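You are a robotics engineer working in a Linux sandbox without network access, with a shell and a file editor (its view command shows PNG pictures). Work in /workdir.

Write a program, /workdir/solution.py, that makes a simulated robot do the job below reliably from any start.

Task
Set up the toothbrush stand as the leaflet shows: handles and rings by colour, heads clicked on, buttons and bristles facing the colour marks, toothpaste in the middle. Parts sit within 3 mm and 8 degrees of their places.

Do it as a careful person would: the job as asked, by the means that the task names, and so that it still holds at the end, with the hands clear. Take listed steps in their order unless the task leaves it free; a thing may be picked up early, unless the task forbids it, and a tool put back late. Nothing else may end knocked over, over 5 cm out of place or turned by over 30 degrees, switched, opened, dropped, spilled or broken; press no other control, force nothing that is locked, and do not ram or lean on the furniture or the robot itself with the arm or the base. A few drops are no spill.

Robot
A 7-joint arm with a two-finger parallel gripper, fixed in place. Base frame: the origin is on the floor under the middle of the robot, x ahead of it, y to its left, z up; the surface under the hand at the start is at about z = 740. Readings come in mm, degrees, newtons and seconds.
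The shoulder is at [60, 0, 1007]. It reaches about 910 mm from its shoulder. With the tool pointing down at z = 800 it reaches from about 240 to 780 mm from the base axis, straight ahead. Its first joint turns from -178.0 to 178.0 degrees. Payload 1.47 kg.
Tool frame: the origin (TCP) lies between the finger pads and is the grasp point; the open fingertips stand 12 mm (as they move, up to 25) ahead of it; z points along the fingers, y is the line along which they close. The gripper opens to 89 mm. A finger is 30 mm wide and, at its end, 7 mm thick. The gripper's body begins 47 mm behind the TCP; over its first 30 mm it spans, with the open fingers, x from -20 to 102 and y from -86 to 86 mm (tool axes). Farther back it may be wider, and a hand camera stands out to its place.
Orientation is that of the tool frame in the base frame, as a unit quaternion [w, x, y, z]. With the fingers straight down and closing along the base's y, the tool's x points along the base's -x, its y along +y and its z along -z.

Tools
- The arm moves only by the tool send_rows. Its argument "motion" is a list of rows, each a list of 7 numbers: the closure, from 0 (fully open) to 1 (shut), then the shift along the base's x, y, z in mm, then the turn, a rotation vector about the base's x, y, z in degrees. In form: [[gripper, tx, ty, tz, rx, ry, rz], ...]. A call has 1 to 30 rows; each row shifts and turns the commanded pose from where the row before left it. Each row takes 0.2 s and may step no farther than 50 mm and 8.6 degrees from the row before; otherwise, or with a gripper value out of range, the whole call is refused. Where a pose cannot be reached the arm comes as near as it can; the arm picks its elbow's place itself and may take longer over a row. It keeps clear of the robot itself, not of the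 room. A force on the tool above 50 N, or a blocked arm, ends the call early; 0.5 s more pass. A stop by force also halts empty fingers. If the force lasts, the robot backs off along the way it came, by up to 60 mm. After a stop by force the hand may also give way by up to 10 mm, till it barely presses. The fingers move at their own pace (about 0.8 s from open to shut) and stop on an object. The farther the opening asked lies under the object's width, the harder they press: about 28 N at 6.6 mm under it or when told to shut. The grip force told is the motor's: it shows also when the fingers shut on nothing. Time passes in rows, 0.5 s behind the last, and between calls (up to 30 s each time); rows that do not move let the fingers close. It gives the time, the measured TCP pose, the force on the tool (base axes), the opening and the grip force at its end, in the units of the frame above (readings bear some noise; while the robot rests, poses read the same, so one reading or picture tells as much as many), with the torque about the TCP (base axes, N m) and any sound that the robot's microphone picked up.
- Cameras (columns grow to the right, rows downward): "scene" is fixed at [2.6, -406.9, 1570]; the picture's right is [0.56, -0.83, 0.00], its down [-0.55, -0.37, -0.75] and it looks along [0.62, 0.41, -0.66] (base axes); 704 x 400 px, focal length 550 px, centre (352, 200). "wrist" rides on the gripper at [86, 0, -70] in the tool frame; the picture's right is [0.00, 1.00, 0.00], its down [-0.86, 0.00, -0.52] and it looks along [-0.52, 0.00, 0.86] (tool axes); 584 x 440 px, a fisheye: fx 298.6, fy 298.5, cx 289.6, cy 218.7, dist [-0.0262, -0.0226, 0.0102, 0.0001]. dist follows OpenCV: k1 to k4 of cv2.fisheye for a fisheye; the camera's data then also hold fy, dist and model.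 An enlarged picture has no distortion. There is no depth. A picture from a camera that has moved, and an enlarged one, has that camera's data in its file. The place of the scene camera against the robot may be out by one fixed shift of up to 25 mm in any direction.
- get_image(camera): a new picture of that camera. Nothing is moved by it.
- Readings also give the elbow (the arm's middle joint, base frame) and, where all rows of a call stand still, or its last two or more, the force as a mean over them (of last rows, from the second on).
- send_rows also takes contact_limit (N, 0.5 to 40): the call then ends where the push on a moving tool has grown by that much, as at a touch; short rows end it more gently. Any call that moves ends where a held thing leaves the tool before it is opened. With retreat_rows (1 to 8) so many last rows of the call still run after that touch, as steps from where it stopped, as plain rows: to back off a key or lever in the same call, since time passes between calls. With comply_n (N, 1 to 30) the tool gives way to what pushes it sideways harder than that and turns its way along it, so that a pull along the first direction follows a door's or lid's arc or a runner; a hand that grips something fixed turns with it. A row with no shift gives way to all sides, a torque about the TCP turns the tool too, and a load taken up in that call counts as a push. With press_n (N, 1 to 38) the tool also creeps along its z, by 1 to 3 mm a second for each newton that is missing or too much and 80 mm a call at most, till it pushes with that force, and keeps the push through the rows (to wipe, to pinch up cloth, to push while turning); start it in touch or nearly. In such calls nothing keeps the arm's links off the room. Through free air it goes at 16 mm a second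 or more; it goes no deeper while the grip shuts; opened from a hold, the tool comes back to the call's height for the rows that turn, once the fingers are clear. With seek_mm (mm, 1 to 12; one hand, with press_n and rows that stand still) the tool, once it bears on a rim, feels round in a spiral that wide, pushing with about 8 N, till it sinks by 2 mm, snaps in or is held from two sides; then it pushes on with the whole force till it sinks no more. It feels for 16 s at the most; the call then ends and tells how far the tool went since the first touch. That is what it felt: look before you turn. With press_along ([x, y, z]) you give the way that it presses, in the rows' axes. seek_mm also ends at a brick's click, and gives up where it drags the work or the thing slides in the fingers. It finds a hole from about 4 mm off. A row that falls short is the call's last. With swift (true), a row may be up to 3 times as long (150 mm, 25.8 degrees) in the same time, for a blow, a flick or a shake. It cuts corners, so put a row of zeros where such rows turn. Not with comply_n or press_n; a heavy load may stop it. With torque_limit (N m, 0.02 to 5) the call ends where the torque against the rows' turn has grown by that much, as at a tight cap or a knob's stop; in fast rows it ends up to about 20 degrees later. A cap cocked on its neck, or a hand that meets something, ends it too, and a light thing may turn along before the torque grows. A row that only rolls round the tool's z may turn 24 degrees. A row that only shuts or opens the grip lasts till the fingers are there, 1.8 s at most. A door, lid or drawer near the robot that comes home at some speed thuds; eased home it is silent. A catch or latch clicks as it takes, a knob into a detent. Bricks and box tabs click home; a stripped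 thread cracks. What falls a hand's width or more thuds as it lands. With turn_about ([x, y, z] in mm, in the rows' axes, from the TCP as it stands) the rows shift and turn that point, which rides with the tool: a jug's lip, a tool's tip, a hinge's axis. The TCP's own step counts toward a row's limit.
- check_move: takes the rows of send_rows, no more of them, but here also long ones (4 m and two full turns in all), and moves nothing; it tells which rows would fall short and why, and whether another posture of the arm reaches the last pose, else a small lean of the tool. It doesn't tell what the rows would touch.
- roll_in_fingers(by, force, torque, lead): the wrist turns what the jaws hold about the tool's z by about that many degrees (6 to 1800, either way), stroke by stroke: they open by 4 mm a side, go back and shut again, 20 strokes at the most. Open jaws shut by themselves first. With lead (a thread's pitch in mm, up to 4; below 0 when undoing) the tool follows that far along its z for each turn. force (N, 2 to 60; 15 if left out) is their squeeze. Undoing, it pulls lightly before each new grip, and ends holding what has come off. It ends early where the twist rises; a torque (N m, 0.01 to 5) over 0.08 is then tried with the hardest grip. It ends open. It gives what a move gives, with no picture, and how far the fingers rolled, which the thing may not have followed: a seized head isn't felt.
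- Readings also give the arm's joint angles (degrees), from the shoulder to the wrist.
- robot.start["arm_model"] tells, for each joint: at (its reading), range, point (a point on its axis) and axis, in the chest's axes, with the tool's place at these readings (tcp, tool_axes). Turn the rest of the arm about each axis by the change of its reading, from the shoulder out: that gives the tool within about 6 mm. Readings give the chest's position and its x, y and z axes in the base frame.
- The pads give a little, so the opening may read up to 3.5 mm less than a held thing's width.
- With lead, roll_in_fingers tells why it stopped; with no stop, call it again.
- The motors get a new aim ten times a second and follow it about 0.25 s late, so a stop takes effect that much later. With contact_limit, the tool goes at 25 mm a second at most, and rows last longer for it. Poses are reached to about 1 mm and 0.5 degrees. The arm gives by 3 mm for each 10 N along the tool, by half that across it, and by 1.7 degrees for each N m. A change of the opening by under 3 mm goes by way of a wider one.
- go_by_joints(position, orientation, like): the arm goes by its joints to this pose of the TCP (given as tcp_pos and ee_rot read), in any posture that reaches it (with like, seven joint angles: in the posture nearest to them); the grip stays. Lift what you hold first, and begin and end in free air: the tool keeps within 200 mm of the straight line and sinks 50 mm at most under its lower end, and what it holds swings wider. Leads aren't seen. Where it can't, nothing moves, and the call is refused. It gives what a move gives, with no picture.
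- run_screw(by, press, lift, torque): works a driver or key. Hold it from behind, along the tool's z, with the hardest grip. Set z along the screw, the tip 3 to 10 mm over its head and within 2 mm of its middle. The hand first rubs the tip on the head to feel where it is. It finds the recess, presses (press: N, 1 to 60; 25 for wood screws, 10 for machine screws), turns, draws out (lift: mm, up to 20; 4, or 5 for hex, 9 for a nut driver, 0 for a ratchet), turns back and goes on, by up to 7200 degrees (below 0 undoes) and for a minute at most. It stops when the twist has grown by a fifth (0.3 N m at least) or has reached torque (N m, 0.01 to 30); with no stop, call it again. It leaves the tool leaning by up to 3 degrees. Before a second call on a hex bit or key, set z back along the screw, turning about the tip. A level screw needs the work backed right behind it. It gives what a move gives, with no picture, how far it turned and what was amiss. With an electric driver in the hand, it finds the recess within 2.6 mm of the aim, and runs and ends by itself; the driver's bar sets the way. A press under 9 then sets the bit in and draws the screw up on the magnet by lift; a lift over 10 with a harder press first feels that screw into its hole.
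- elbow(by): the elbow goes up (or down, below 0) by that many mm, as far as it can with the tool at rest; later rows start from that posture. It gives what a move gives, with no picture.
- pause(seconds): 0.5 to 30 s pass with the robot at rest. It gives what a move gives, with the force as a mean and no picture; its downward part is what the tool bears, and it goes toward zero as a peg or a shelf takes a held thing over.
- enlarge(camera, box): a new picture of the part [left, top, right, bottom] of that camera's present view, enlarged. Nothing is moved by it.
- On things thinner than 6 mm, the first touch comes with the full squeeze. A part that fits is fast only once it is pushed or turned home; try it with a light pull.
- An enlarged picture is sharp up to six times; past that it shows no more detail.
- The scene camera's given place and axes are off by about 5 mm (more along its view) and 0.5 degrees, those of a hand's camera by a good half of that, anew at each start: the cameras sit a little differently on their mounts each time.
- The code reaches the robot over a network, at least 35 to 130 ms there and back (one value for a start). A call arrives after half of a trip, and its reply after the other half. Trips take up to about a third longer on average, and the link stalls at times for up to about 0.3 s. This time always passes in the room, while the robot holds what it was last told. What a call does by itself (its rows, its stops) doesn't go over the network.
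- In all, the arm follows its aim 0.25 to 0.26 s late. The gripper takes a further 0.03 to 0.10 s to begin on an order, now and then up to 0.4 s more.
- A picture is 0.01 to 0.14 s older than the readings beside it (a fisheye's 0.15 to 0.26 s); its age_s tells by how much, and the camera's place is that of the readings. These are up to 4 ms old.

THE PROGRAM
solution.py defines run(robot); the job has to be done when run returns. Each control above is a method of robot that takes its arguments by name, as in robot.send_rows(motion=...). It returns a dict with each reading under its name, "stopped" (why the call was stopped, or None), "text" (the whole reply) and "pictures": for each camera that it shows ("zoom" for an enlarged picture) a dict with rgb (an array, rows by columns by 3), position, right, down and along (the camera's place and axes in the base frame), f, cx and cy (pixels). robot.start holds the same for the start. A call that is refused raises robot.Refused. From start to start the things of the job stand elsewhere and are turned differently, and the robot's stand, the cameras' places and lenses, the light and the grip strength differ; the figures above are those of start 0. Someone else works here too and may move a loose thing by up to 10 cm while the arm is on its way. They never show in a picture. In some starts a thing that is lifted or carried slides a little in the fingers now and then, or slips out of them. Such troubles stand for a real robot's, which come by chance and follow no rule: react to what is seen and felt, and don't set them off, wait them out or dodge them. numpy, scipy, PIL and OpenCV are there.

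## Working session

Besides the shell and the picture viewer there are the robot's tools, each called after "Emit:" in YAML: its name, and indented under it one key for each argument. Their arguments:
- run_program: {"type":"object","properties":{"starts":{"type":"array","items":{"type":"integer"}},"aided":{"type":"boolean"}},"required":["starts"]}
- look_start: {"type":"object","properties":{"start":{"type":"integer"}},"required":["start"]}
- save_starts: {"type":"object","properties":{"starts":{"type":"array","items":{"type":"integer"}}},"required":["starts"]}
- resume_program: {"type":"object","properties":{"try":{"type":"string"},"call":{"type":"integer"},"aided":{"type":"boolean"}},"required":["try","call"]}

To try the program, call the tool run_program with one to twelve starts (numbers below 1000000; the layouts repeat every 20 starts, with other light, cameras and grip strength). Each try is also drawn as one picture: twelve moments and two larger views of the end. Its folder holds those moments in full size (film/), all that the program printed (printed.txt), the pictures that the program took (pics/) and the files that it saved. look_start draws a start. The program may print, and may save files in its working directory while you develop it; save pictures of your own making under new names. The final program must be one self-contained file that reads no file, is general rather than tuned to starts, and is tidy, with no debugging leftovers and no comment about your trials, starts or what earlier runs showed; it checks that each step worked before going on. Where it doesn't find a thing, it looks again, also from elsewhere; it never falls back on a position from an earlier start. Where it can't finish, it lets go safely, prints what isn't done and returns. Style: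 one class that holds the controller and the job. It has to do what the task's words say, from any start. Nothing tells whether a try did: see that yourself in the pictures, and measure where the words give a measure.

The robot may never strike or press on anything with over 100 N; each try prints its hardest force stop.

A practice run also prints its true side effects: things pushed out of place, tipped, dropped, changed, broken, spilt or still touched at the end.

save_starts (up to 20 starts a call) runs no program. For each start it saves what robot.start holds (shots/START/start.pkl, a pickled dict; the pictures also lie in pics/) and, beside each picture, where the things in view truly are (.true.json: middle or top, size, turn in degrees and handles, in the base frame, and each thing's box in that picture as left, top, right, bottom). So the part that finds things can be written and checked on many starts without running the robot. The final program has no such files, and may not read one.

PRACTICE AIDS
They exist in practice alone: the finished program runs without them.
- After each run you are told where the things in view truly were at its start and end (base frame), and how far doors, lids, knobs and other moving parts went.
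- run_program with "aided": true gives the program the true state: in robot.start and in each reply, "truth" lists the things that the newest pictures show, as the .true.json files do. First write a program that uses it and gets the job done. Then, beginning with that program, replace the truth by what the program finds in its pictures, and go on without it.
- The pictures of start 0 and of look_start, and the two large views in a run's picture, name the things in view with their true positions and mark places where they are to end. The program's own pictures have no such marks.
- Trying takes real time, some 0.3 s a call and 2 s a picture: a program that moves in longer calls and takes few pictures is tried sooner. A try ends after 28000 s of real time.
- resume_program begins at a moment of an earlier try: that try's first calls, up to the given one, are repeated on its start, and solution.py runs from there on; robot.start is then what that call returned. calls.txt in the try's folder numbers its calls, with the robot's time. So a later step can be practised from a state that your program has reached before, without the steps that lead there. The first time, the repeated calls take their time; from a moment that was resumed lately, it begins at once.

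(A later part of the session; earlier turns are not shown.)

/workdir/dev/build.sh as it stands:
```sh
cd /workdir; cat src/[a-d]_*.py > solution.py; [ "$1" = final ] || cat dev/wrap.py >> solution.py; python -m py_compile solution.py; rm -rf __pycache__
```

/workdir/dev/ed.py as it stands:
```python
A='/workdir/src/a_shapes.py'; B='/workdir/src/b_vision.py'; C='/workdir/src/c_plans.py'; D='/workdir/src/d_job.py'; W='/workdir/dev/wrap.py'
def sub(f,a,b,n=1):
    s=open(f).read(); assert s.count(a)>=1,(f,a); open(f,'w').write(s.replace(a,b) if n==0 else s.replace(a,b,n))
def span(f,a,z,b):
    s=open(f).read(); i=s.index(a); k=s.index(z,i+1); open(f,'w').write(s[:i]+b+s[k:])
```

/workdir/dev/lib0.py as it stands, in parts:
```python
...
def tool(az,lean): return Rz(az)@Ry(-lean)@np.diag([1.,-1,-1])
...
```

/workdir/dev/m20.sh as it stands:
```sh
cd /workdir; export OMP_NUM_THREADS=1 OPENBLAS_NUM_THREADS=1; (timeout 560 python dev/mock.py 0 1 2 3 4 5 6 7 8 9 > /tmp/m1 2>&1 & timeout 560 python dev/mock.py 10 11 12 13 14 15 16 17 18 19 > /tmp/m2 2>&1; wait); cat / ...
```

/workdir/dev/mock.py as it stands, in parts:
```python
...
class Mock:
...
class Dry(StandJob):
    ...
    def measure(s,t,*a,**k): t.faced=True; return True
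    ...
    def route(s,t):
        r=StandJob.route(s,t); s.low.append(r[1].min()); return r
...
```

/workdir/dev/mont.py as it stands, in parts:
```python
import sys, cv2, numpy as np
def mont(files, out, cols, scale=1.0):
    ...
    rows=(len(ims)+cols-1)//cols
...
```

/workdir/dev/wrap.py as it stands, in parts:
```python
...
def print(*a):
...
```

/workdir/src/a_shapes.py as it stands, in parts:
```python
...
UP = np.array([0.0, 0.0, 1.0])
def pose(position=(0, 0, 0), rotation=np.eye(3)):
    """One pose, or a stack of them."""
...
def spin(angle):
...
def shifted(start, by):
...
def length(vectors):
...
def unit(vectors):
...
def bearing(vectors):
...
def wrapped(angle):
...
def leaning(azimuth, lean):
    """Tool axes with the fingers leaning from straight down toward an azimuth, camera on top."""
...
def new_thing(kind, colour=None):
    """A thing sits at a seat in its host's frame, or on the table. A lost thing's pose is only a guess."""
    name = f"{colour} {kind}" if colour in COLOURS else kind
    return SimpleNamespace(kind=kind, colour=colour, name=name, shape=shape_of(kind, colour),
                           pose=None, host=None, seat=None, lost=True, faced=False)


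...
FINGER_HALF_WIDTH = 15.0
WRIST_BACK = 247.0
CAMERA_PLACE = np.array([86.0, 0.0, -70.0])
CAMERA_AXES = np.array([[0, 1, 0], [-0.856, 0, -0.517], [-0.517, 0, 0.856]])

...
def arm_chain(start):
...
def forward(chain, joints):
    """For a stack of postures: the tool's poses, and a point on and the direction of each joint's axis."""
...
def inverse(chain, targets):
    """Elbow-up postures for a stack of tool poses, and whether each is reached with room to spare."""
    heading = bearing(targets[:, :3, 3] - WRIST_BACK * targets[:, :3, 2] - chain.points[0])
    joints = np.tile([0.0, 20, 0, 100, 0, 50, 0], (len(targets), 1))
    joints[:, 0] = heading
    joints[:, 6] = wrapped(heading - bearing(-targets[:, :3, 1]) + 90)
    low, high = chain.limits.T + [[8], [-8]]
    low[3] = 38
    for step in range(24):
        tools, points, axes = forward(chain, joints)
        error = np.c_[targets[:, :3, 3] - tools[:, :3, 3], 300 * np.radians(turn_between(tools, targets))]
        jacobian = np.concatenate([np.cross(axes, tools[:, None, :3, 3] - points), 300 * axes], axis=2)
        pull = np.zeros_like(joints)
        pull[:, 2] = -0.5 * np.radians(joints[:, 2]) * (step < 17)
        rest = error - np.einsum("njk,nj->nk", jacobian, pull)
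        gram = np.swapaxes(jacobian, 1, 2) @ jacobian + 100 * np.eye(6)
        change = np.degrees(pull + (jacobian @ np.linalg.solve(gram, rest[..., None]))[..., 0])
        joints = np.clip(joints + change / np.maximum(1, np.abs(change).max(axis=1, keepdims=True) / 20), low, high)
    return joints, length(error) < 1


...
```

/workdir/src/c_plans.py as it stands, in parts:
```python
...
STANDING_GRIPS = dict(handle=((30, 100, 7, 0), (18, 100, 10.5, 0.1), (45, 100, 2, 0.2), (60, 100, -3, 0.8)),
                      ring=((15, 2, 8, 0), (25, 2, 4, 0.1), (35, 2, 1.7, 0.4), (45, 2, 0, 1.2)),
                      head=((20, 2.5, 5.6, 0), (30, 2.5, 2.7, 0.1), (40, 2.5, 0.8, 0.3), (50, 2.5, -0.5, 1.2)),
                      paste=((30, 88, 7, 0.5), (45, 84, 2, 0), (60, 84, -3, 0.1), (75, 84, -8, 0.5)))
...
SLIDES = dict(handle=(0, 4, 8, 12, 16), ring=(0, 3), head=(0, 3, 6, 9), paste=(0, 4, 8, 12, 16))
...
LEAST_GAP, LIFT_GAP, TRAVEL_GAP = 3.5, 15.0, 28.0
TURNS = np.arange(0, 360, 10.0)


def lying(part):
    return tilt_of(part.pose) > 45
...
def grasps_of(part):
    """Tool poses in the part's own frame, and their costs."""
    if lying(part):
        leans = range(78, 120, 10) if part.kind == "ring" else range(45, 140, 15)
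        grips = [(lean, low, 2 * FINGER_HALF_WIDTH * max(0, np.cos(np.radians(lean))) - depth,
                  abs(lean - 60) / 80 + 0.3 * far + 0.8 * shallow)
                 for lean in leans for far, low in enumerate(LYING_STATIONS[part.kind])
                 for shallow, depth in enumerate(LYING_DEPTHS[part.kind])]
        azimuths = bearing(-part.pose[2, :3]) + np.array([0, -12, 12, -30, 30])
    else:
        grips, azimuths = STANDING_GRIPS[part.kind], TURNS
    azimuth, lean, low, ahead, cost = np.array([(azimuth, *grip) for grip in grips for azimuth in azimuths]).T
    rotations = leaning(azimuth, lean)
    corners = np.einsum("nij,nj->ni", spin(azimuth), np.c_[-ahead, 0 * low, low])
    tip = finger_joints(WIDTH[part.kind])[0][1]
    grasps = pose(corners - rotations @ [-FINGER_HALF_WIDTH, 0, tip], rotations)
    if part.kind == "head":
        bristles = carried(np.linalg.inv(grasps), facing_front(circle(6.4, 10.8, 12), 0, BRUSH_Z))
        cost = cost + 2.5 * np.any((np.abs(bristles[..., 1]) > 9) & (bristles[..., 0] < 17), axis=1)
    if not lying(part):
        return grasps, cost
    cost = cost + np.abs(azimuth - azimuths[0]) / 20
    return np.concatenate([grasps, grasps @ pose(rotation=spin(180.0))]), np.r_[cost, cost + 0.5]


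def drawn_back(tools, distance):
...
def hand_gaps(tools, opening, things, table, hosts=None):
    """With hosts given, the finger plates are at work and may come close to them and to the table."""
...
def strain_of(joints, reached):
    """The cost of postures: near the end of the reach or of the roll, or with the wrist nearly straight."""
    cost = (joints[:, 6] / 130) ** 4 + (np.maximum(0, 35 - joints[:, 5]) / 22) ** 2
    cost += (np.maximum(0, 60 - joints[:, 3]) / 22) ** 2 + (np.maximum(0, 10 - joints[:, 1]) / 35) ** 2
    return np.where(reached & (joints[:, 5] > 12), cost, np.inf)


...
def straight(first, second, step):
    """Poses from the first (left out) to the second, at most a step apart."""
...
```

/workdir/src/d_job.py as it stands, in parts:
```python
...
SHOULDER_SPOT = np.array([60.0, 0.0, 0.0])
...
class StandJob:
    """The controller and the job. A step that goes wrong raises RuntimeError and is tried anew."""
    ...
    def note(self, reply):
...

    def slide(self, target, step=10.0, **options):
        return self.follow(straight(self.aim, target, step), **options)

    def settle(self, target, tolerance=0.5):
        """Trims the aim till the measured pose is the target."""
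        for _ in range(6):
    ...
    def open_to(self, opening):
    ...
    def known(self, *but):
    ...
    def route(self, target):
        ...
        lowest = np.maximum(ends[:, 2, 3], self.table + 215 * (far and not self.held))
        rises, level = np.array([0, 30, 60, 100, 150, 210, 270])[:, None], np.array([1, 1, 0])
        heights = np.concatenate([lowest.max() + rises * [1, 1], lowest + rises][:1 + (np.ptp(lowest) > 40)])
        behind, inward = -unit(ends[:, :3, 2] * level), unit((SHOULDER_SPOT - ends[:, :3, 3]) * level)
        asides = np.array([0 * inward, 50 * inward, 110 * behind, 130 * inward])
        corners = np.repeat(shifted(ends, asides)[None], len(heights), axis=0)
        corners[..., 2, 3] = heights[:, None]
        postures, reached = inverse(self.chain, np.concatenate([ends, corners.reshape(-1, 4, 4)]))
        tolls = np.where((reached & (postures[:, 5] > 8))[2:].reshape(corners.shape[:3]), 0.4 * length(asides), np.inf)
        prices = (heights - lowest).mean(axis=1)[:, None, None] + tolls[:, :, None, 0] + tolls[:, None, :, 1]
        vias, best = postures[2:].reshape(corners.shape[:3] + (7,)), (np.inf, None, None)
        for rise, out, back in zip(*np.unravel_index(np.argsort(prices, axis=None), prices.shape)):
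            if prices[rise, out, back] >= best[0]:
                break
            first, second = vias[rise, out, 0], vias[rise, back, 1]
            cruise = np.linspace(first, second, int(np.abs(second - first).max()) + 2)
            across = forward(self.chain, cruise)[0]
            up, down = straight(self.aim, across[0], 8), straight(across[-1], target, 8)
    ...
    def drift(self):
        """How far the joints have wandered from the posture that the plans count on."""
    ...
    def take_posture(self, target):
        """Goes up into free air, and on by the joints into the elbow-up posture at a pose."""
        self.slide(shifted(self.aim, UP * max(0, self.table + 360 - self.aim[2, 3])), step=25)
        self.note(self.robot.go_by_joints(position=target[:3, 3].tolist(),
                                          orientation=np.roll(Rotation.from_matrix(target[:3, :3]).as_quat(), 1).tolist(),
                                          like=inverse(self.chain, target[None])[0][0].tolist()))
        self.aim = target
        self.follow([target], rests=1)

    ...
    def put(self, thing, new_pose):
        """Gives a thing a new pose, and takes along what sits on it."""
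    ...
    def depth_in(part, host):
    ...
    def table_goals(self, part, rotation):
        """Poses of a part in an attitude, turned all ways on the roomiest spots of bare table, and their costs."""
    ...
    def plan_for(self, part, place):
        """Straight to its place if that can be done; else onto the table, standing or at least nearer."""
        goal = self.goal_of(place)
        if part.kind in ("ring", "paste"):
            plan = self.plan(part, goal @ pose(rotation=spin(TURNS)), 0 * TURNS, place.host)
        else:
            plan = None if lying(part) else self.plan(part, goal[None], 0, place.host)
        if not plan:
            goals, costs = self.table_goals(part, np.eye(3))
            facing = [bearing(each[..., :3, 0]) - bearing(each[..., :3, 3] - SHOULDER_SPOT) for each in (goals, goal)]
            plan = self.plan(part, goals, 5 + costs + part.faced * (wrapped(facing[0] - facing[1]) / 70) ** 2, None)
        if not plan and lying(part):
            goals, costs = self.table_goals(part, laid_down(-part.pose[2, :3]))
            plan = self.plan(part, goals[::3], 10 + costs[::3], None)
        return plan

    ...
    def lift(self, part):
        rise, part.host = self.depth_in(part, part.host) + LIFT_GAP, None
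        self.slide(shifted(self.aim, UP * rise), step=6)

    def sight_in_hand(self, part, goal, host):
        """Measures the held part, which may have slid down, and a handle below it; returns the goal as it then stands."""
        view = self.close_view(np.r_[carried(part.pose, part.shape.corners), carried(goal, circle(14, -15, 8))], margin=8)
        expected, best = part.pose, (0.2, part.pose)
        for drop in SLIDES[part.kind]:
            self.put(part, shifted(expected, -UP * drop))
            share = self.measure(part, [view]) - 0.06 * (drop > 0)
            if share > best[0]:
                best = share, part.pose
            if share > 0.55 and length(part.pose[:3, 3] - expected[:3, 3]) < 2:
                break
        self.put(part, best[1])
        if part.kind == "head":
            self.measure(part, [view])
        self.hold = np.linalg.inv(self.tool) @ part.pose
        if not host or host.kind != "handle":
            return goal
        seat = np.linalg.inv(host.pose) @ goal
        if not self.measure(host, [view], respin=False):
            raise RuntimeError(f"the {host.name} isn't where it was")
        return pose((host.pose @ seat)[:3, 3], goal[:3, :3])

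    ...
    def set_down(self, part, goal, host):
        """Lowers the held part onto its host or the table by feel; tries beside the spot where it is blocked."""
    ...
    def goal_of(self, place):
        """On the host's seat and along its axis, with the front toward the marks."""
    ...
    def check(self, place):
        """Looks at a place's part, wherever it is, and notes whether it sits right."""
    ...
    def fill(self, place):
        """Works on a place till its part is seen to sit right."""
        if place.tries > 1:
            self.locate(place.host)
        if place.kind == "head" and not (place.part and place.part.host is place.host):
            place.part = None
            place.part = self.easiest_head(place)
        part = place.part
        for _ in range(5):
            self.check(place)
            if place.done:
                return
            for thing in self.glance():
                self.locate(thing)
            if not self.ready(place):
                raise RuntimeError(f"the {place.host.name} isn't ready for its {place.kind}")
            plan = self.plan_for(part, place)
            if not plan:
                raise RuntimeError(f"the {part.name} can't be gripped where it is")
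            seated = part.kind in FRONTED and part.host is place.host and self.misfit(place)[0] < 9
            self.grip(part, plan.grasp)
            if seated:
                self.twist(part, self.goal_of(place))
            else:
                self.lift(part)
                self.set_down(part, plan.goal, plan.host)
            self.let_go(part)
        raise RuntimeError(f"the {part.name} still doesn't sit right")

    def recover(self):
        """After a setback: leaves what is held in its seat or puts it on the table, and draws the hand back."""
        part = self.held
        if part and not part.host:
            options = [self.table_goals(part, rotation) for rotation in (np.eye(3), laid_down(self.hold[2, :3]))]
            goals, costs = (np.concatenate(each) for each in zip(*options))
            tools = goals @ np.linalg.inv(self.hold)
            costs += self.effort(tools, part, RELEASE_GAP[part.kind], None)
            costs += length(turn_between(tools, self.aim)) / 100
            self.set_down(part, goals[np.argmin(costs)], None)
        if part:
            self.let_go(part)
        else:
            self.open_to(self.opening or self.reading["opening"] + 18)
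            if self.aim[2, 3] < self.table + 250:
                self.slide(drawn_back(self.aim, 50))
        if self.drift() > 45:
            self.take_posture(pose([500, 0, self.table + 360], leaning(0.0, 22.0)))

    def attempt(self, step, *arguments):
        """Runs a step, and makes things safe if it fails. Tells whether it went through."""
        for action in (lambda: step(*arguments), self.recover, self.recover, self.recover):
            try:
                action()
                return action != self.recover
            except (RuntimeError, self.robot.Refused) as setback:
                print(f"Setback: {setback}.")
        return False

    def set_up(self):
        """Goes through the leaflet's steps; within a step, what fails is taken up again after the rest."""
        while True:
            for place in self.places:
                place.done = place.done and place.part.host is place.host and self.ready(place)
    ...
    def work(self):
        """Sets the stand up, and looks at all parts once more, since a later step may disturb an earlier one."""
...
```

```bash
cd /workdir; cat > /tmp/e.py <<'EOF'
exec(open('/workdir/dev/ed.py').read())
sub(C,'''TURNS = np.arange(0, 360, 10.0)
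''','''TURNS = np.arange(0, 360, 10.0)
# A head's foot has eight flats; gripped anywhere else, it spins in the fingers.
HEAD_FLATS = np.arange(22.5, 360, 45)
''')
sub(C,'''        grips, azimuths = STANDING_GRIPS[part.kind], TURNS
''','''        grips, azimuths = STANDING_GRIPS[part.kind], HEAD_FLATS if part.kind == "head" else TURNS
''')
span(C,'''    if part.kind == "head":
        bristles''','''    if not lying(part):''','')
sub(C,'''    cost += (np.maximum(0, 60 - joints[:, 3]) / 22) ** 2 + (np.maximum(0, 10 - joints[:, 1]) / 35) ** 2
''','''    cost += (np.maximum(0, 68 - joints[:, 3]) / 14) ** 2 + 3 * (joints[:, 3] < 48)
    cost += (np.maximum(0, 10 - joints[:, 1]) / 35) ** 2
''')
sub(D,'''        tolls = np.where((reached & (postures[:, 5] > 8))[2:].reshape(corners.shape[:3]), 0.4 * length(asides), np.inf)
''','''        tolls = np.where(reached & (postures[:, 5] > 8), 12 * np.maximum(0, 58 - postures[:, 3]), np.inf)
        tolls = tolls[2:].reshape(corners.shape[:3]) + 0.4 * length(asides)
''')
span(D,'''        """Straight to its place if that''','''        if not plan and lying(part):''','''        """Straight to its place if that is easy enough; else onto the table, standing or at least nearer."""
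        goal, detour = self.goal_of(place), 5 + 3 * part.stops
        if part.kind in ("ring", "paste"):
            plan = self.plan(part, goal @ pose(rotation=spin(TURNS)), 0 * TURNS, place.host)
        else:
            plan = None if lying(part) else self.plan(part, goal[None], 0, place.host)
        if not plan or plan.cost > detour + 1.5:
            goals, costs = self.table_goals(part, np.eye(3))
            facing = [bearing(each[..., :3, 0]) - bearing(each[..., :3, 3] - SHOULDER_SPOT) for each in (goals, goal)]
            costs += detour + part.faced * (wrapped(facing[0] - facing[1]) / 70) ** 2
            plan = min(filter(None, (plan, self.plan(part, goals, costs, None))), key=lambda each: each.cost, default=None)
''')
sub(A,'lost=True, faced=False)','lost=True, faced=False, stops=0)')
sub(D,'''                self.set_down(part, plan.goal, plan.host)
''','''                self.set_down(part, plan.goal, plan.host)
                part.stops = 0 if plan.host else part.stops + 1
''')
EOF
python /tmp/e.py; sh dev/build.sh; cat dev/common.py | head -30; sh dev/m20.sh
```

```text
import pickle,glob,time,sys,os
sys.path.insert(0,'/workdir/dev')
for _f in sorted(glob.glob('/workdir/src/[a-d]_*.py')): exec(compile(open(_f).read(),_f,'exec'))
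from mont import mont
np.set_printoptions(precision=2,suppress=True,linewidth=170)
def qR(q): return Rotation.from_quat([q[1],q[2],q[3],q[0]]).as_matrix()
def oldview(p,neutral,mount=np.zeros(6)):
    v=new_view(p,neutral,pose(p['tcp'],qR(p['rot'])),p['opening']); aim_view(v,mount); return v
def overlay(v,things,others=()):
    im=v.picture['rgb'][...,::-1].copy()
    for t in things:
        pts,n,c=outline(v,t,[o for o in others if o is not t])
        for u in project(v,pts): cv2.circle(im,tuple(np.round(u*16).astype(int)),14,(0,255,255) if t.kind!='stand' else (255,255,0),-1,cv2.LINE_AA,4)
    return im
def wire(v,things):
    im=v.picture['rgb'][...,::-1].copy(); num,dr=draw(v,things)
    own=np.array([id(o)%9973+1 for o,*_ in dr]+[0])[num].astype(np.float32)
    im[cv2.morphologyEx(own,cv2.MORPH_GRADIENT,np.ones((2,2)))>0]=(0,255,255); return im
0 68s drift [17 17 18] gap [14 15] h18:0.4 h*18:6.2 h18:0.4 h18:0.4 h45:1.9 r25:2.0 r15:1.0 r15:1.1 r15:1.1 H20:0.9 H20:0.8 H20:0.8 H20:0.9 p45:1.4
1 73s drift [17 28 31] gap [12 12] h18:0.2 h*30:5.9 h18:0.5 h18:0.2 h30:0.6 r15:1.2 r15:1.5 r15:1.3 r15:1.4 H30:1.3 H20:1.1 H20:1.1 H20:1.2 p30:1.9
2 57s drift [18 18 19] gap [12 15] h30:0.7 h18:0.8 h18:1.1 h18:1.2 r15:1.6 r15:1.6 r15:1.7 r15:1.5 H20:1.0 H20:0.9 H20:1.4 H30:2.1 p45:2.1
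3 76s drift [17 17 21] gap [12 15] h30:2.1 h18:0.8 h18:0.2 h18:0.4 r35:2.3 r25:1.5 r15:1.0 r15:1.2 H30:3.1(48) H20:1.3(55) H20:1.0 H20:1.0 p45:1.4
4 79s drift [18 19 49] gap [14 15] h18:0.3 h*45:7.0 h18:0.5 h18:1.0 h18:0.7 r25:2.3 r15:1.1 r15:1.0 r15:1.3 H20:0.9 H20:0.9 H20:1.1 H20:1.3 p45:1.9
5 58s drift [17 17 18] gap [12 12] h18:0.2 h18:1.1 h18:0.2 h18:0.6 r15:1.3 r15:1.4 r15:1.1 r15:1.4 H20:1.9 H20:1.9 H30:1.3 H20:0.7 p30:2.4
6 69s drift [18 25 29] gap [12 13] h30:0.2 h18:0.3 h18:0.2 h30:0.7 r25:1.3 r15:1.3 r15:1.3 r15:2.1 H30:1.4 H20:1.0 H20:1.0 H20:1.0 p45:1.4
10 79s drift [17 17 18] gap [15 15] h45:1.2 h30:0.6 h30:3.0 h30:0.6 r35:2.9(54) r25:1.8 r15:1.0 r15:1.3 H*20:7.7 H40:2.5 H40:3.0 H20:1.5(53) H20:0.9 p45:1.1(54)
11 101s drift [18 18 18] gap [13 15] h18:2.7 h18:3.6(51) h18:1.1 h18:1.5 r15:1.3 r15:1.3 r15:1.0 r15:1.3 H*20:7.4 H20:1.4 H*20:7.4 H20:2.4 H*20:7.6 H20:1.3 H*20:7.4 H20:1.3 p30:2.2
12 64s drift [17 18 35] gap [14 15] h30:0.7 h18:0.5 h18:0.4 h18:0.8 r25:1.2 r15:1.0 r15:1.2 H*20:8.2 H20:1.3 H*20:8.1 H20:1.1 H20:3.2 H20:4.6 p45:1.3
13 86s drift [17 18 18] gap [15 15] h18:1.7 h18:1.6 h18:1.4 h30:1.5 r15:1.5 r15:1.1 r15:1.2 r15:1.1 H20:1.4 H20:1.4 H20:1.4 H20:1.4 p30:2.1
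Setback: the arm fell short of its aim.
14 78s drift [ 18 125 164] gap [14 14] h*18:5.8 h30:0.9 h18:0.8 h18:0.3 h18:0.6 r35:2.3 r15:1.5 H*20:8.2 H40:3.1 H*20:8.2 H20:1.2 H40:3.3 H20:1.6 p45:2.0
15 71s drift [17 17 18] gap [10 15] h30:1.2 h*45:8.0 h18:0.5 h18:1.2 h18:0.4 r35:2.3 r25:1.7 r15:1.4 r15:1.2 H30:2.5 H20:1.2 H20:1.2 H20:1.2 p45:1.6
```

```bash
cd /workdir; export OMP_NUM_THREADS=1 OPENBLAS_NUM_THREADS=1; cat > /tmp/m14.py <<'EOF'
import sys
src=open('/workdir/dev/mock.py').read().split("if __name__")[0]; exec(src)
class D2(Dry):
    def travel(s,t):
        path,gaps=StandJob.route(s,t); q=inverse(s.chain,path)[0]; q0=s.robot.q.copy()
        try: Dry.travel(s,t)
        finally:
            if s.drift()>30 or length(s.tool[:3,3]-t[:3,3])>5:
                print('from',q0.round(),'to',s.robot.q.round(),'held',s.held and s.held.name, t[:3,3]); 
                for p,qq in list(zip(path,q))[::max(1,len(q)//14)]: print('   ',p[:3,3].round(),qq.round())
r=Mock(int(sys.argv[1])); j=r.job=D2(r); j.n=int(sys.argv[1]); j.work(); print(*j.log)
EOF
timeout 300 python /tmp/m14.py 14 > /tmp/o1 & timeout 300 python /tmp/m14.py 4 > /tmp/o2; wait; cat /tmp/o1 /tmp/o2
```

```text
from [ 29. -17.   4. 138. -45.  69. 113.] to [  67.  -29. -100.  160.  -27.  -10.  -31.] held None [ 475.49 -101.39  836.38]
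    [441.  75. 989.] [ 33. -17.  -0. 138. -46.  70. 114.]
    [432.  68. 973.] [ 29. -18.  -0. 139. -39.  67. 100.]
    [425.  63. 960.] [ 25. -18.  -0. 140. -31.  64.  85.]
    [420.  61. 950.] [ 21. -19.  -0. 141. -24.  61.  70.]
    [420.  58. 945.] [ 17. -20.  -0. 142. -16.  58.  55.]
    [423.  55. 942.] [ 12. -21.  -0. 143.  -9.  55.  40.]
    [429.  49. 943.] [  8. -22.  -0. 144.  -1.  52.  25.]
    [438.  40. 947.] [  4. -22.   0. 145.   6.  49.  10.]
    [448.  26. 952.] [ -1. -23.   0. 146.  14.  46.  -5.]
    [458.   8. 959.] [ -5. -24.   0. 147.  21.  43. -20.]
    [467. -16. 967.] [ -9. -25.   0. 148.  29.  40. -35.]
    [474. -45. 976.] [-13. -25.   0. 149.  36.  37. -50.]
    [476. -77. 984.] [-18. -26.   0. 150.  43.  34. -65.]
    [ 475. -101.  951.] [-19. -22.   0. 153.  57.  27. -83.]
    [ 475. -101.  836.] [ -16.   -2.    0.  150.   97.   21. -125.]
from [ 104.  -33. -128.  151.  -15.  -20.  -37.] to [ 175.  -47. -157.   63.  -55.   51.   67.] held head [837.79  72.11 975.67]
    [528. -85. 786.] [ -13.   14.    1.  138.  114.   20. -139.]
    [543. -77. 854.] [ -10.    4.    0.  140.   91.   19. -112.]
    [576. -58. 871.] [ -9.   6.   0. 135.  81.  21. -99.]
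    [605. -38. 887.] [ -7.   8.   0. 130.  71.  23. -85.]
    [629. -17. 901.] [ -5.  11.   0. 125.  61.  25. -71.]
    [649.   2. 914.] [ -3.  13.   0. 120.  50.  27. -57.]
    [667.  19. 925.] [ -2.  15.   0. 115.  40.  29. -43.]
    [683.  34. 935.] [ -0.  17.   0. 110.  30.  32. -29.]
    [698.  45. 946.] [  2.  19.   0. 105.  19.  34. -15.]
    [714.  53. 957.] [  3.  21.   0. 100.   9.  36.  -1.]
    [730.  59. 969.] [ 5. 23. -0. 95. -1. 38. 13.]
    [746.  63. 984.] [  7.  25.  -0.  90. -12.  40.  27.]
    [ 764.   65. 1003.] [  9.  27.  -0.  85. -22.  42.  41.]
    [ 782.   67. 1026.] [ 10.  29.  -0.  80. -32.  44.  55.]
    [833.  72. 982.] [ 11.  43.  -0.  66. -36.  44.  60.]
from [ 174.  -37. -150.   76.  -58.   53.   73.] to [ 174.  -48. -116.   57.  -84.   95.   87.] held None [ 737.5   176.43 1095.95]
    [ 790.  100. 1008.] [ 14.  33.  -0.  77. -38.  45.  65.]
    [ 789.  102. 1011.] [ 14.  33.  -0.  77. -38.  46.  65.]
    [ 787.  108. 1016.] [ 15.  33.  -0.  76. -39.  48.  66.]
    [ 785.  113. 1022.] [ 16.  33.  -0.  74. -39.  50.  67.]
    [ 783.  119. 1028.] [ 17.  34.  -0.  73. -39.  52.  68.]
    [ 780.  124. 1033.] [ 18.  34.  -0.  72. -39.  54.  69.]
    [ 778.  129. 1039.] [ 18.  34.  -0.  71. -39.  56.  70.]
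    [ 774.  135. 1045.] [ 19.  34.  -0.  69. -40.  58.  71.]
    [ 771.  140. 1051.] [ 20.  34.  -0.  68. -40.  60.  72.]
    [ 767.  145. 1057.] [ 21.  34.  -0.  67. -40.  62.  73.]
    [ 764.  150. 1063.] [ 22.  34.  -0.  66. -40.  64.  74.]
    [ 759.  155. 1069.] [ 23.  34.  -0.  65. -40.  66.  75.]
    [ 755.  160. 1075.] [ 23.  35.  -0.  63. -40.  68.  75.]
    [ 750.  165. 1081.] [ 24.  35.  -0.  62. -41.  70.  76.]
    [ 745.  169. 1087.] [ 25.  35.  -0.  61. -41.  72.  77.]
    [ 740.  174. 1093.] [ 26.  35.  -0.  60. -41.  74.  78.]
    [ 738.  176. 1096.] [ 26.  35.  -0.  59. -41.  75.  79.]
Setback: the arm fell short of its aim.
The stand is set up.
h*18:5.8 h30:0.9 h18:0.8 h18:0.3 h18:0.6 r35:2.3 r15:1.5 r15:0.9 r15:0.9 H*20:8.2 H40:3.1 H*20:8.2 H20:1.2 H40:3.3 H20:1.6 p45:2.0
from [ 32. -13.  -0. 137.   0.  12.  -0.] to [-48.   1.  49. 127.  57.  33. -87.] held None [606.15  71.41 972.53]
    [ 518.  286. 1060.] [ 32. -13.  -0. 137.   0.  12.  -0.]
    [ 527.  271. 1053.] [ 30. -13.  -0. 136.   3.  13.  -5.]
    [ 538.  254. 1045.] [ 28. -12.  -0. 135.   7.  14. -11.]
    [ 546.  236. 1037.] [ 26. -11.   0. 135.  11.  16. -17.]
    [ 554.  220. 1029.] [ 24. -10.   0. 134.  15.  17. -23.]
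    [ 561.  203. 1021.] [ 22.  -9.   0. 133.  19.  19. -29.]
    [ 567.  188. 1014.] [ 20.  -8.   0. 133.  23.  20. -35.]
    [ 572.  172. 1007.] [ 17.  -7.   0. 132.  27.  22. -41.]
    [ 577.  158. 1000.] [ 15.  -6.   0. 131.  31.  23. -47.]
    [582. 144. 994.] [ 13.  -5.   0. 131.  34.  25. -53.]
    [586. 131. 989.] [ 11.  -4.   0. 130.  38.  26. -59.]
    [590. 118. 984.] [  9.  -3.   0. 129.  42.  28. -65.]
    [594. 105. 980.] [  7.  -2.   0. 129.  46.  29. -71.]
    [598.  93. 977.] [  5.  -1.   0. 128.  50.  31. -77.]
    [602.  81. 974.] [  3.  -0.   0. 127.  54.  32. -83.]
    [606.  71. 973.] [  1.   0.   0. 127.  57.  34. -88.]
The stand is set up.
h18:0.3 h*45:7.0 h18:0.5 h18:1.0 h18:0.7 r25:2.3 r15:1.1 r15:1.0 r15:1.3 H20:0.9 H20:0.9 H20:1.1 H20:1.3 p45:1.9
```

```bash
cd /workdir; cat > /tmp/q.py <<'EOF'
import glob,re,numpy as np
for d in sorted(glob.glob('/workdir/runs/01[3-9]_*')+glob.glob('/workdir/runs/02*')):
    try: L=open(d+'/log.txt').read()
    except: continue
    Q=np.array([[int(x) for x in m.split()] for m in re.findall(r' q \[([-\d ]+)\]',L)])
    if len(Q): print(d[-11:],len(Q),'j1',Q[:,0].min(),Q[:,0].max(),'j2',Q[:,1].min(),'j3',Q[:,2].min(),Q[:,2].max(),'j4',Q[:,3].min(),Q[:,3].max(),'j5',Q[:,4].min(),Q[:,4].max(),'j6',Q[:,5].min(),'j7',Q[:,6].min(),Q[:,6].max(),'elbows',L.count('elbow0'),'gbj',L.count('go_by_joints'))
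EOF
python /tmp/q.py
```

```text
/013_start0 1160 j1 -61 76 j2 -41 j3 -69 60 j4 42 160 j5 -63 88 j6 -10 j7 -148 108 elbows 208 gbj 1
013_start25 970 j1 -59 117 j2 -44 j3 -122 66 j4 23 157 j5 -98 108 j6 9 j7 -145 118 elbows 212 gbj 1
/014_start0 272 j1 -61 73 j2 -33 j3 -42 52 j4 48 152 j5 -57 99 j6 12 j7 -144 112 elbows 35 gbj 1
/014_start1 330 j1 -67 85 j2 -39 j3 -58 70 j4 48 150 j5 -60 105 j6 11 j7 -149 114 elbows 51 gbj 1
/014_start2 252 j1 -43 67 j2 -36 j3 -45 40 j4 57 155 j5 -52 67 j6 12 j7 -152 138 elbows 43 gbj 1
/014_start3 293 j1 -56 92 j2 -47 j3 -76 39 j4 46 153 j5 -60 90 j6 12 j7 -147 124 elbows 50 gbj 1
/014_start4 234 j1 -71 92 j2 -38 j3 -52 29 j4 53 148 j5 -59 80 j6 12 j7 -138 136 elbows 28 gbj 1
/014_start5 250 j1 -48 63 j2 -33 j3 -48 79 j4 51 157 j5 -100 106 j6 12 j7 -120 133 elbows 29 gbj 1
015_start10 428 j1 -41 74 j2 -52 j3 -70 37 j4 40 148 j5 -74 106 j6 5 j7 -144 127 elbows 57 gbj 1
/015_start4 667 j1 -68 155 j2 -58 j3 -169 75 j4 24 160 j5 -76 78 j6 11 j7 -138 137 elbows 143 gbj 1
/015_start6 403 j1 -96 79 j2 -42 j3 -80 58 j4 48 160 j5 -81 92 j6 -8 j7 -121 138 elbows 54 gbj 1
/015_start7 434 j1 -34 65 j2 -34 j3 -50 41 j4 42 159 j5 -62 78 j6 11 j7 -147 134 elbows 60 gbj 1
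/015_start8 388 j1 -68 52 j2 -34 j3 -48 62 j4 54 155 j5 -61 84 j6 12 j7 -130 146 elbows 53 gbj 1
/015_start9 439 j1 -78 75 j2 -33 j3 -49 47 j4 48 148 j5 -63 85 j6 7 j7 -138 120 elbows 63 gbj 1
016_start11 920 j1 -93 105 j2 -34 j3 -74 66 j4 38 153 j5 -69 100 j6 11 j7 -149 147 elbows 195 gbj 1
016_start12 537 j1 -83 75 j2 -36 j3 -73 26 j4 42 150 j5 -85 76 j6 11 j7 -137 158 elbows 74 gbj 1
016_start13 662 j1 -98 101 j2 -45 j3 -54 58 j4 -3 157 j5 -80 74 j6 11 j7 -133 146 elbows 128 gbj 1
016_start14 364 j1 -33 80 j2 -47 j3 -55 47 j4 21 170 j5 -58 88 j6 11 j7 -142 139 elbows 45 gbj 1
016_start15 400 j1 -61 50 j2 -33 j3 -34 57 j4 44 152 j5 -104 74 j6 11 j7 -142 119 elbows 56 gbj 1
/016_start4 723 j1 -68 171 j2 -57 j3 -63 64 j4 33 148 j5 -59 78 j6 12 j7 -145 139 elbows 153 gbj 1
```

```bash
cd /workdir; for r in 015_start4 016_start4; do echo $r; awk '{ if (match($0,/ q \[[-0-9 ]+\]/)) { s=substr($0,RSTART+4,RLENGTH-5); n=split(s,a," "); if (a[1]>110 && !f) {f=NR} } L[NR]=$0 } END { for(i=f-7;i<f+9;i++) print L[i] }' runs/$r/log.txt | cut -c1-150; done
```

```text
015_start4
M310 head  P206 f1585 ok q 0.22 0.47 moved [-14.2   3.5   0.3] [ -6.6 -65.4  22.6]  err [-322.1  515.2 -203.5] yaw 23 tilt 90/0
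   .687 send_rows13 t1287 r1893  [220.7, 379.4, 954.2] F [0.1, 0.1, 0.3] op 24.9 q [ 69  -7  -6 126   7  66 -23] 
   .688 send_rows16 t1291 r1895  [334.2, 369.5, 955.3] F [0.2, 0.8, 0.1] op 24.9 q [  56    4  -22  121   45   72 -122] 
   .689 elbow0 t1292 r1896  [334.2, 369.5, 955.5] F [0.1, -0.1, -0.1] op 24.9 q [  56    4  -22  121   45   72 -122] 
M312 head  P207 f1611 ok q 0.02 0.46 moved [ 1.8  5.1 -0.1] [  1.4  33.3 -15.7]  err [-331.3  520.8 -203.5] yaw 7 tilt 90/0
   .691 send_rows12 t1297 r1903  [212.5, 403.5, 916.1] F [-0.8, 0.7, 0.6] op 24.9 q [ 77   9 -17 114  18  75 -39] 
   .692 send_rows12 t1300 r1905  [127.8, 442.0, 914.8] F [0.1, 0.4, 0.2] op 24.9 q [ 98  14 -11 108 -10  78  45] 
   .693 send_rows14 t1304 r1907  [14.0, 502.4, 954.5] F [0.7, 0.7, -0.7] op 24.9 q [115  18  -3 102 -38  80 125] 
M314 head  P208 f1505 FAIL q 0.01 0.41 moved [0. 0. 0.] [ 0.  0. -0.]  err [-331.3  520.8 -203.5] yaw 7 tilt 90/0
S315 head  0.60 [357.2 612.6 744.6] err [-136.5  634.5 -202.6] yaw 117 tilt 89/0
   .695 send_rows13 t1313 r1920  [299.8, 525.5, 991.4] F [0.8, 0.0, 0.0] op 24.9 q [ 79   4 -11 119 -18  32  36] 
M317 head  P209 f1573 ok q 0.24 0.57 moved [ 1.5 -6.   1. ] [-36.7   1.3 -12.1]  err [-134.7  620.  -203.5] yaw 103 tilt 91/0
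   .697 send_rows10 t1317 r1926  [462.6, 499.4, 967.7] F [0.6, -0.2, -0.2] op 24.9 q [ 50  32  -6  76  20  70 -50] 
   .698 send_rows14 t1320 r1928  [520.9, 473.5, 955.0] F [-0.1, -0.2, 0.4] op 24.9 q [  27   49   10   56   34   86 -106] 
M319 head  P210 f1648 ok q 0.16 0.58 moved [ 3.5 -0.2 -1.4] [ 3.6 -1.5 -0.5]  err [-131.1  619.6 -204.2] yaw 103 tilt 89/0
   .700 send_rows11 t1325 r1934  [418.8, 507.4, 908.0] F [0.6, -0.7, 0.1] op 24.9 q [ 53  43  -7  64  19  84 -44] 
016_start4
   .737 send_rows10 t1336 r1551  [456.1, 494.4, 971.6] F [-0.1, -0.4, 0.6] op 32.9 q [ 14  36  46  79 -11  68 -33] 
   .738 elbow0 t1338 r1551  [455.6, 494.5, 971.9] F [0.2, 0.4, -0.9] op 32.9 q [ 33  30  17  80   7  67 -44] 
   .739 send_rows14 t1341 r1553  [513.5, 474.2, 959.7] F [-0.5, 0.7, -0.5] op 32.9 q [  16   49   32   60   18   81 -100] 
   .740 elbow0 t1342 r1554  [512.9, 474.8, 959.5] F [0.0, 0.7, 0.8] op 32.9 q [  24   47   16   59   30   84 -105] 
M283 head  P204 f1654 ok q 0.19 0.62 moved [-2.2 -0.3 -1.1] [ 6.4 -1.   0. ]  err [-146.9  619.9 -202.3] yaw 99 tilt 90/0
   .742 send_rows11 t1347 r1559  [405.5, 509.8, 911.4] F [-0.9, -0.1, -0.4] op 32.9 q [ 49  41   2  67  13  83 -40] 
   .743 send_rows11 t1349 r1561  [314.7, 544.0, 912.4] F [0.8, 0.1, -0.2] op 32.9 q [ 80  36 -14  77  -7  76  28] 
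   .744 send_rows13 t1353 r1563  [200.1, 602.5, 959.0] F [0.0, -0.2, 0.5] op 32.9 q [112  31 -28  88 -31  65 102] 
   .745 elbow0 t1354 r1564  [199.7, 602.7, 959.1] F [-1.0, -0.5, 0.5] op 32.9 q [ 93  29  -3  87 -43  70 108] 
M285 head  P205 f1528 FAIL q 0.15 0.19 moved [0. 0. 0.] [-0. -0. -0.]  err [-146.9  619.9 -202.3] yaw 99 tilt 90/0
S286 head  0.51 [ 573.8 -247.4  747.6] err [ 0.4 -0.4 -0.1] yaw 179 tilt 89/94
   .747 send_rows15 t1364 r1577  [474.3, 220.0, 1027.8] F [-0.3, 1.0, 0.5] op 32.9 q [ 52  -5 -17 114 -17  68  39] 
   .748 send_rows18 t1368 r1580  [408.6, -253.2, 996.7] F [-0.1, 0.4, 0.3] op 32.9 q [ 30 -57 -63 140 -46  51  -6] 
   .749 elbow0 t1370 r1581  [408.6, -252.9, 996.4] F [0.8, 1.0, 0.2] op 32.9 q [-15 -26 -26 144  13  38 -50] 
M288 head  P206 f1489 ok q 0.87 0.61 moved [ 0.4  1.7 -0.1] [25.6  1.6  1.7]  err [ 0.9  0.8 -1.6] yaw 180 tilt 90/94
   .751 send_rows13 t1374 r1586  [410.3, -380.0, 959.2] F [0.0, 0.0, -0.6] op 32.9 q [ -25   25  -48   99   54   91 -131] 
```

```bash
cd /workdir; for r in 015_start4 016_start4 013_start25; do echo $r; awk '{ if (match($0,/ q \[[-0-9 ]+\]/)) { s=substr($0,RSTART+4,RLENGTH-5); n=split(s,a," "); if ((a[1]>150||a[3]<-100) && !f) {f=NR} } L[NR]=$0 } END { for(i=f-6;i<f+7;i++) print L[i] }' runs/$r/log.txt | grep '^   \.' | cut -c1-150; done
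```

```text
015_start4
   .709 send_rows16 t1359 r1972  [601.1, 75.0, 958.4] F [0.3, -0.2, 0.2] op 24.9 q [ 26   1 -12 128 -59  32  90] 
   .711 send_rows14 t1367 r1982  [450.1, -22.7, 925.4] F [0.0, -0.1, 0.0] op 24.9 q [ 40 -29 -43 149 -29  42  18] 
   .712 elbow0 t1368 r1983  [450.0, -22.5, 925.1] F [0.2, 0.3, 0.3] op 24.9 q [ 18 -23 -22 150 -13  38   6] 
   .713 send_rows17 t1372 r1986  [607.6, -121.3, 954.8] F [0.3, 0.9, 0.8] op 24.9 q [ 81 -29 -96 128   9  22 -61] 
   .714 elbow0 t1374 r1987  [607.7, -121.3, 954.8] F [-0.8, 0.5, -0.5] op 24.9 q [  90  -15 -107  125   39   28  -82] 
   .716 send_rows16 t1382 r1998  [637.3, 42.7, 1012.2] F [-0.5, -0.7, -0.7] op 24.9 q [ 64  39 -80  92  39  75  -7] 
   .717 elbow0 t1384 r1999  [637.1, 43.5, 1012.3] F [0.0, -0.3, 0.0] op 24.9 q [ 39  18 -40  94   9  65  11] 
   .718 send_rows16 t1388 r2002  [673.9, 140.3, 956.0] F [-0.9, -0.5, 0.4] op 24.9 q [ 64  39 -51  90 -14  56  89] 
   .719 elbow0 t1389 r2003  [674.4, 140.7, 956.2] F [0.1, 0.2, -0.3] op 24.9 q [ 53  33 -36  89 -26  59  96] 
016_start4
   .1046 send_rows13 t1950 r2214  [123.6, 297.5, 927.0] F [-0.8, 0.5, 0.4] op 32.9 q [ 18 -22  64 133   4  80  31] 
   .1047 elbow0 t1951 r2215  [123.0, 297.7, 927.1] F [0.1, -0.9, 0.6] op 32.9 q [ 48 -11  37 133  -7  80  42] 
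   .1048 send_rows15 t1956 r2218  [18.5, 346.0, 960.9] F [0.0, 0.8, -0.2] op 32.9 q [150 -10 -29 132 -39  85 136] 
   .1049 elbow0 t1957 r2219  [18.6, 345.9, 960.7] F [-0.6, 0.1, 0.0] op 32.9 q [150 -10 -28 132 -39  85 136] 
   .1051 send_rows6 t1962 r2225  [2.1, 347.1, 979.3] F [0.3, -0.3, 0.2] op 32.9 q [171 -12 -46 128 -40  91 138] 
   .1052 send_rows5 t1963 r2226  [16.1, 346.3, 963.0] F [0.3, 0.2, -0.2] op 32.9 q [166 -12 -43 131 -41  88 138] 
   .1053 send_rows6 t1965 r2227  [-1.3, 346.0, 981.2] F [0.1, -0.6, -0.9] op 32.9 q [170 -11 -44 127 -39  91 138] 
   .1054 send_rows5 t1966 r2228  [14.6, 346.0, 962.3] F [0.3, -0.3, -0.6] op 32.9 q [164 -11 -41 131 -40  87 138] 
   .1055 send_rows6 t1968 r2229  [-2.3, 345.7, 981.3] F [-0.5, -0.8, -0.4] op 32.9 q [170 -11 -44 127 -39  91 138] 
013_start25
   .366 send_rows1 t596 r586  [444.7, 92.0, 1013.9] F [0.2, -0.4, 0.4] op 34.5 q [ 46 -20 -21 129 -25  70  95] 
   .367 send_rows13 t600 r588  [455.2, 56.6, 1005.9] F [0.8, -0.3, 0.0] op 34.5 q [ 58 -23 -43 127 -18  69  17] 
   .368 elbow0 t601 r589  [454.6, 56.6, 1006.0] F [-0.4, 0.5, 0.2] op 34.5 q [ 48 -21 -35 128 -14  68  13] 
   .369 send_rows20 t605 r591  [475.5, 17.3, 817.7] F [0.8, -0.3, -0.8] op 34.5 q [  96  -18 -101  143   -6   31  -72] 
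   .370 elbow0 t606 r592  [475.5, 17.3, 817.7] F [0.0, -0.3, -0.6] op 34.5 q [  98  -16 -102  143   -1   30  -77] 
   .372 send_rows1 t607 r594  [474.2, 16.8, 813.1] F [0.0, -0.3, -0.6] op 34.5 q [ 100  -16 -104  143   -1   30  -76] 
   .373 send_rows10 t610 r596 5 [478.8, 26.6, 768.9] F [1.0, -0.3, -0.3] op 34.5 q [ 117  -23 -122  143  -12   22  -69] 
   .374 send_rows2 t611 r597  [478.5, 26.7, 770.2] F [-0.2, -0.7, 0.5] op 34.5 q [ 117  -23 -122  143  -12   22  -69] 
   .375 send_rows1 t612 r598  [478.5, 26.7, 770.3] F [0.9, 0.5, 0.3] op 20.0 q [ 117  -23 -122  144  -12   22  -69] 
```

```bash
cd /workdir; export OMP_NUM_THREADS=1 OPENBLAS_NUM_THREADS=1; cat > /tmp/r.py <<'EOF'
exec(open('/workdir/dev/common.py').read())
for n in (0,5,14):
  ch=arm_chain(pickle.load(open(f'/workdir/shots/{n}/start.pkl','rb')))
  r=np.random.default_rng(0)
  out=[]
  for j4 in (10,20,24,30,34,38,44,48,55,60,68,80,130,140,150):
    q=r.uniform(-1,1,(300,7))*[60,30,30,0,70,40,120]+[0,40,0,j4,0,60,0]
    d=length(drawn_back(forward(ch,q)[0],WRIST_BACK)[:,:3,3]-ch.points[1])
    out.append('%d:%.0f-%.0f'%(j4,d.min(),d.max()))
  print(*out)
print(ch.points, ch.limits)
EOF
python /tmp/r.py
```

```text
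10:679-721 20:684-724 24:683-725 30:685-723 34:686-722 38:680-719 44:676-714 48:673-709 55:663-700 60:658-691 68:642-675 80:613-646 130:421-464 140:371-417 150:320-369
10:679-721 20:684-725 24:684-725 30:685-724 34:686-722 38:680-719 44:676-714 48:673-709 55:663-700 60:658-691 68:642-675 80:613-647 130:421-464 140:371-417 150:320-369
10:679-721 20:684-725 24:683-725 30:685-724 34:686-722 38:680-719 44:676-714 48:673-709 55:663-700 60:658-691 68:642-675 80:613-646 130:421-464 140:371-417 150:320-369
[[  60.1     0.02 1007.1 ]
 [  60.1     0.02 1007.1 ]
 [  22.58 -210.19 1207.8 ]
 [  66.08 -194.17 1232.6 ]
 [ 356.61  -16.86 1318.8 ]
 [ 356.61  -16.86 1318.8 ]
 [ 415.99   30.67 1221.9 ]] [[-175.  175.]
 [-116.  118.]
 [-175.  175.]
 [  -3.  181.]
 [-175.  175.]
 [ -95.  178.]
 [-175.  175.]]
```

```bash
cd /workdir; cat > /tmp/e.py <<'EOF'
exec(open('/workdir/dev/ed.py').read())
sub(C,'''    cost += (np.maximum(0, 10 - joints[:, 1]) / 35) ** 2
''','''    cost += (np.maximum(0, 10 - joints[:, 1]) / 35) ** 2 + (np.maximum(0, joints[:, 3] - 136) / 12) ** 2
''')
sub(C,'near the end of the reach or of the roll, or with the wrist nearly straight.','stretched or folded far, near the end of the roll, or with the wrist nearly straight.')
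sub(D,'''12 * np.maximum(0, 58 - postures[:, 3]), np.inf)''','''10 * np.maximum(0, np.abs(postures[:, 3] - 100) - 42), np.inf)''')
sub(D,'''    def slide(self, target, step=10.0, **options):
''','''    def slide(self, target, step=10.0, **options):
        joints, reached = inverse(self.chain, target[None])
        if not reached[0] and joints[0, 3] < LEAST_BEND + 1:
            raise RuntimeError("the arm can't reach so far")
''')
sub(A,'    low[3] = 38\n','    low[3] = LEAST_BEND\n')
sub(A,'WRIST_BACK = 247.0\n','WRIST_BACK = 247.0\nLEAST_BEND = 38.0\n')
sub(D,'''        rise, part.host = self.depth_in(part, part.host) + LIFT_GAP, None
        self.slide(shifted(self.aim, UP * rise), step=6)
''','''        self.slide(shifted(self.aim, UP * (self.depth_in(part, part.host) + LIFT_GAP)), step=6)
        part.host = None
''')
span(D,'''        self.slide(shifted(self.aim, UP * max(0, self.table + 360''','''        self.note(self.robot.go_by''','''        above = shifted(self.aim, UP * max(0, self.table + 360 - self.aim[2, 3]))
        outward = (drawn_back(above, WRIST_BACK)[:3, 3] - SHOULDER_SPOT) * [1, 1, 0]
        if length(outward) > 480:
            self.travel(shifted(above, unit(outward) * (480 - length(outward))))
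        else:
            self.slide(above, step=25)
''')
span(D,'''            self.open_to(self.opening or self.reading["opening"] + 18)''','''    def attempt(self''','''            self.open_to(self.opening or self.reading["opening"] + 18)
            if self.aim[2, 3] < self.table + 280:
                self.back_off()
        self.unwind(45)

    def back_off(self):
        """Moves the empty hand away along the fingers or, if that is out of reach or less clear, upward."""
        back, inward = -self.aim[:3, 2], unit((SHOULDER_SPOT - self.aim[:3, 3]) * [1, 1, 0])
        ends = shifted(self.aim, 50 * np.array([back, unit(back + inward), UP, unit(UP + inward), unit(back * [1, 1, 0])]))
        joints, reached = inverse(self.chain, ends)
        gaps = np.array([hand_gaps(straight(self.aim, end, 8), self.opening, self.known(), self.table).mean()
                         for end in ends]) + [5, 0, 0, 0, 0]
        if reached.any():
            self.slide(ends[np.argmax(np.where(reached, gaps, -np.inf))])

    def unwind(self, allowed):
        if self.drift() > allowed:
            self.take_posture(pose([500, 0, self.table + 360], leaning(0.0, 22.0)))

''')
sub(D,'''        for _ in range(5):
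            self.check(place)
''','''        for _ in range(5):
            self.unwind(80)
            self.check(place)
''')
span(D,'''        expected, best = part.pose, (0.2, part.pose)''','''        self.hold = np.linalg.inv(self.tool) @ part.pose''','''        expected, best = part.pose, (0.2, part.pose)
        spins = (0, -20, 20) if part.kind == "head" else (0,)
        for angle, drop in ((angle, drop) for angle in spins for drop in SLIDES[part.kind]):
            self.put(part, shifted(expected @ pose(rotation=spin(angle)), -UP * drop))
            share = self.measure(part, [view]) - 0.06 * (drop > 0) - 0.06 * (angle != 0)
            if share > best[0]:
                best = share, part.pose
            if share > 0.55 and length(part.pose[:3, 3] - expected[:3, 3]) < 2:
                break
        self.put(part, best[1])
        if part.kind == "head":
            self.measure(part, [view])
''')
EOF
python /tmp/e.py; sh dev/build.sh; grep -h '^H' runs/015_*/log.txt runs/016_*/log.txt | grep ' head ' | awk '{print}' | sed 's/ was.*//' | cut -d' ' -f3- | sort | uniq -c | sort -k3 | head -70
```

```text
      1 ['0.59']
      1 ['0.60']
      1 ['0.62']
      1 ['0.63']
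      1 ['0.76']
      1 ['0.77']
      2 ['0.57']
      4 ['0.00', '0.00', '0.00', '0.00', '0.00']
      1 ['0.39', '0.00', '0.00', '0.00', '0.36']
      1 ['0.43', '0.00', '0.00', '0.00', '0.44']
      1 ['0.47', '0.00', '0.00', '0.00', '0.47']
      1 ['0.48', '0.00', '0.00', '0.00', '0.48']
      1 ['0.48', '0.00', '0.00', '0.00', '0.49']
      1 ['0.49', '0.00', '0.00', '0.00']
      1 ['0.49', '0.00', '0.00', '0.26']
      1 ['0.37', '0.36', '0.00', '0.00', '0.38']
      1 ['0.38', '0.37', '0.00', '0.00']
      1 ['0.40', '0.40', '0.27', '0.27']
      1 ['0.40', '0.42', '0.00', '0.00']
      1 ['0.41', '0.42', '0.00', '0.00']
      1 ['0.42', '0.42', '0.00', '0.27']
      1 ['0.41', '0.43', '0.00', '0.00']
      1 ['0.43', '0.43', '0.00', '0.00']
      1 ['0.42', '0.43', '0.42', '0.00']
      1 ['0.44', '0.43', '0.42', '0.00']
      1 ['0.44', '0.43', '0.46', '0.00']
      1 ['0.45', '0.44', '0.00', '0.00']
      2 ['0.44', '0.44', '0.00', '0.00']
      1 ['0.45', '0.44', '0.27', '0.26']
      1 ['0.40', '0.44', '0.44', '0.00']
      1 ['0.45', '0.45', '0.00', '0.00', '0.45']
      1 ['0.45', '0.45', '0.28', '0.29']
      1 ['0.46', '0.45', '0.29', '0.27']
      1 ['0.46', '0.45', '0.30', '0.00']
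      1 ['0.41', '0.46', '0.00', '0.00']
      1 ['0.46', '0.46', '0.27', '0.26']
      1 ['0.50', '0.47', '0.30', '0.29']
      1 ['0.50', '0.47', '0.46', '0.00']
      1 ['0.49', '0.48', '0.00', '0.00', '0.49']
      1 ['0.50', '0.48', '0.32', '0.32']
      1 ['0.49', '0.49', '0.00', '0.00']
      1 ['0.50', '0.49', '0.00', '0.27']
      1 ['0.50', '0.50', '0.49', '0.28']
      1 ['0.51', '0.51', '0.00', '0.00']
      1 ['0.53', '0.51', '0.00', '0.00']
      2 ['0.50', '0.51', '0.00', '0.00']
      1 ['0.53', '0.51', '0.00', '0.27']
      1 ['0.52', '0.51', '0.27', '0.00']
      1 ['0.51', '0.51', '0.32', '0.34']
      1 ['0.50', '0.51', '0.44', '0.00']
      1 ['0.46', '0.52', '0.00', '0.00']
      1 ['0.53', '0.52', '0.00', '0.00']
      1 ['0.51', '0.52', '0.00', '0.28']
      1 ['0.52', '0.52', '0.28', '0.29']
      1 ['0.52', '0.52', '0.30', '0.31', '0.54']
      1 ['0.54', '0.52', '0.52', '0.00']
      1 ['0.54', '0.53', '0.26', '0.27']
      1 ['0.55', '0.54', '0.00', '0.00']
      1 ['0.55', '0.54', '0.51', '0.00']
      2 ['0.56', '0.56']
      1 ['0.56', '0.57']
      1 ['0.58', '0.59']
      1 ['0.62', '0.60']
      1 ['0.60', '0.61']
      1 ['0.63', '0.62']
      1 ['0.62', '0.63']
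      1 ['0.63', '0.65', '0.27', '0.28', '0.66']
      1 ['0.64', '0.65']
      1 ['0.65', '0.65']
      1 ['0.66', '0.66']
```

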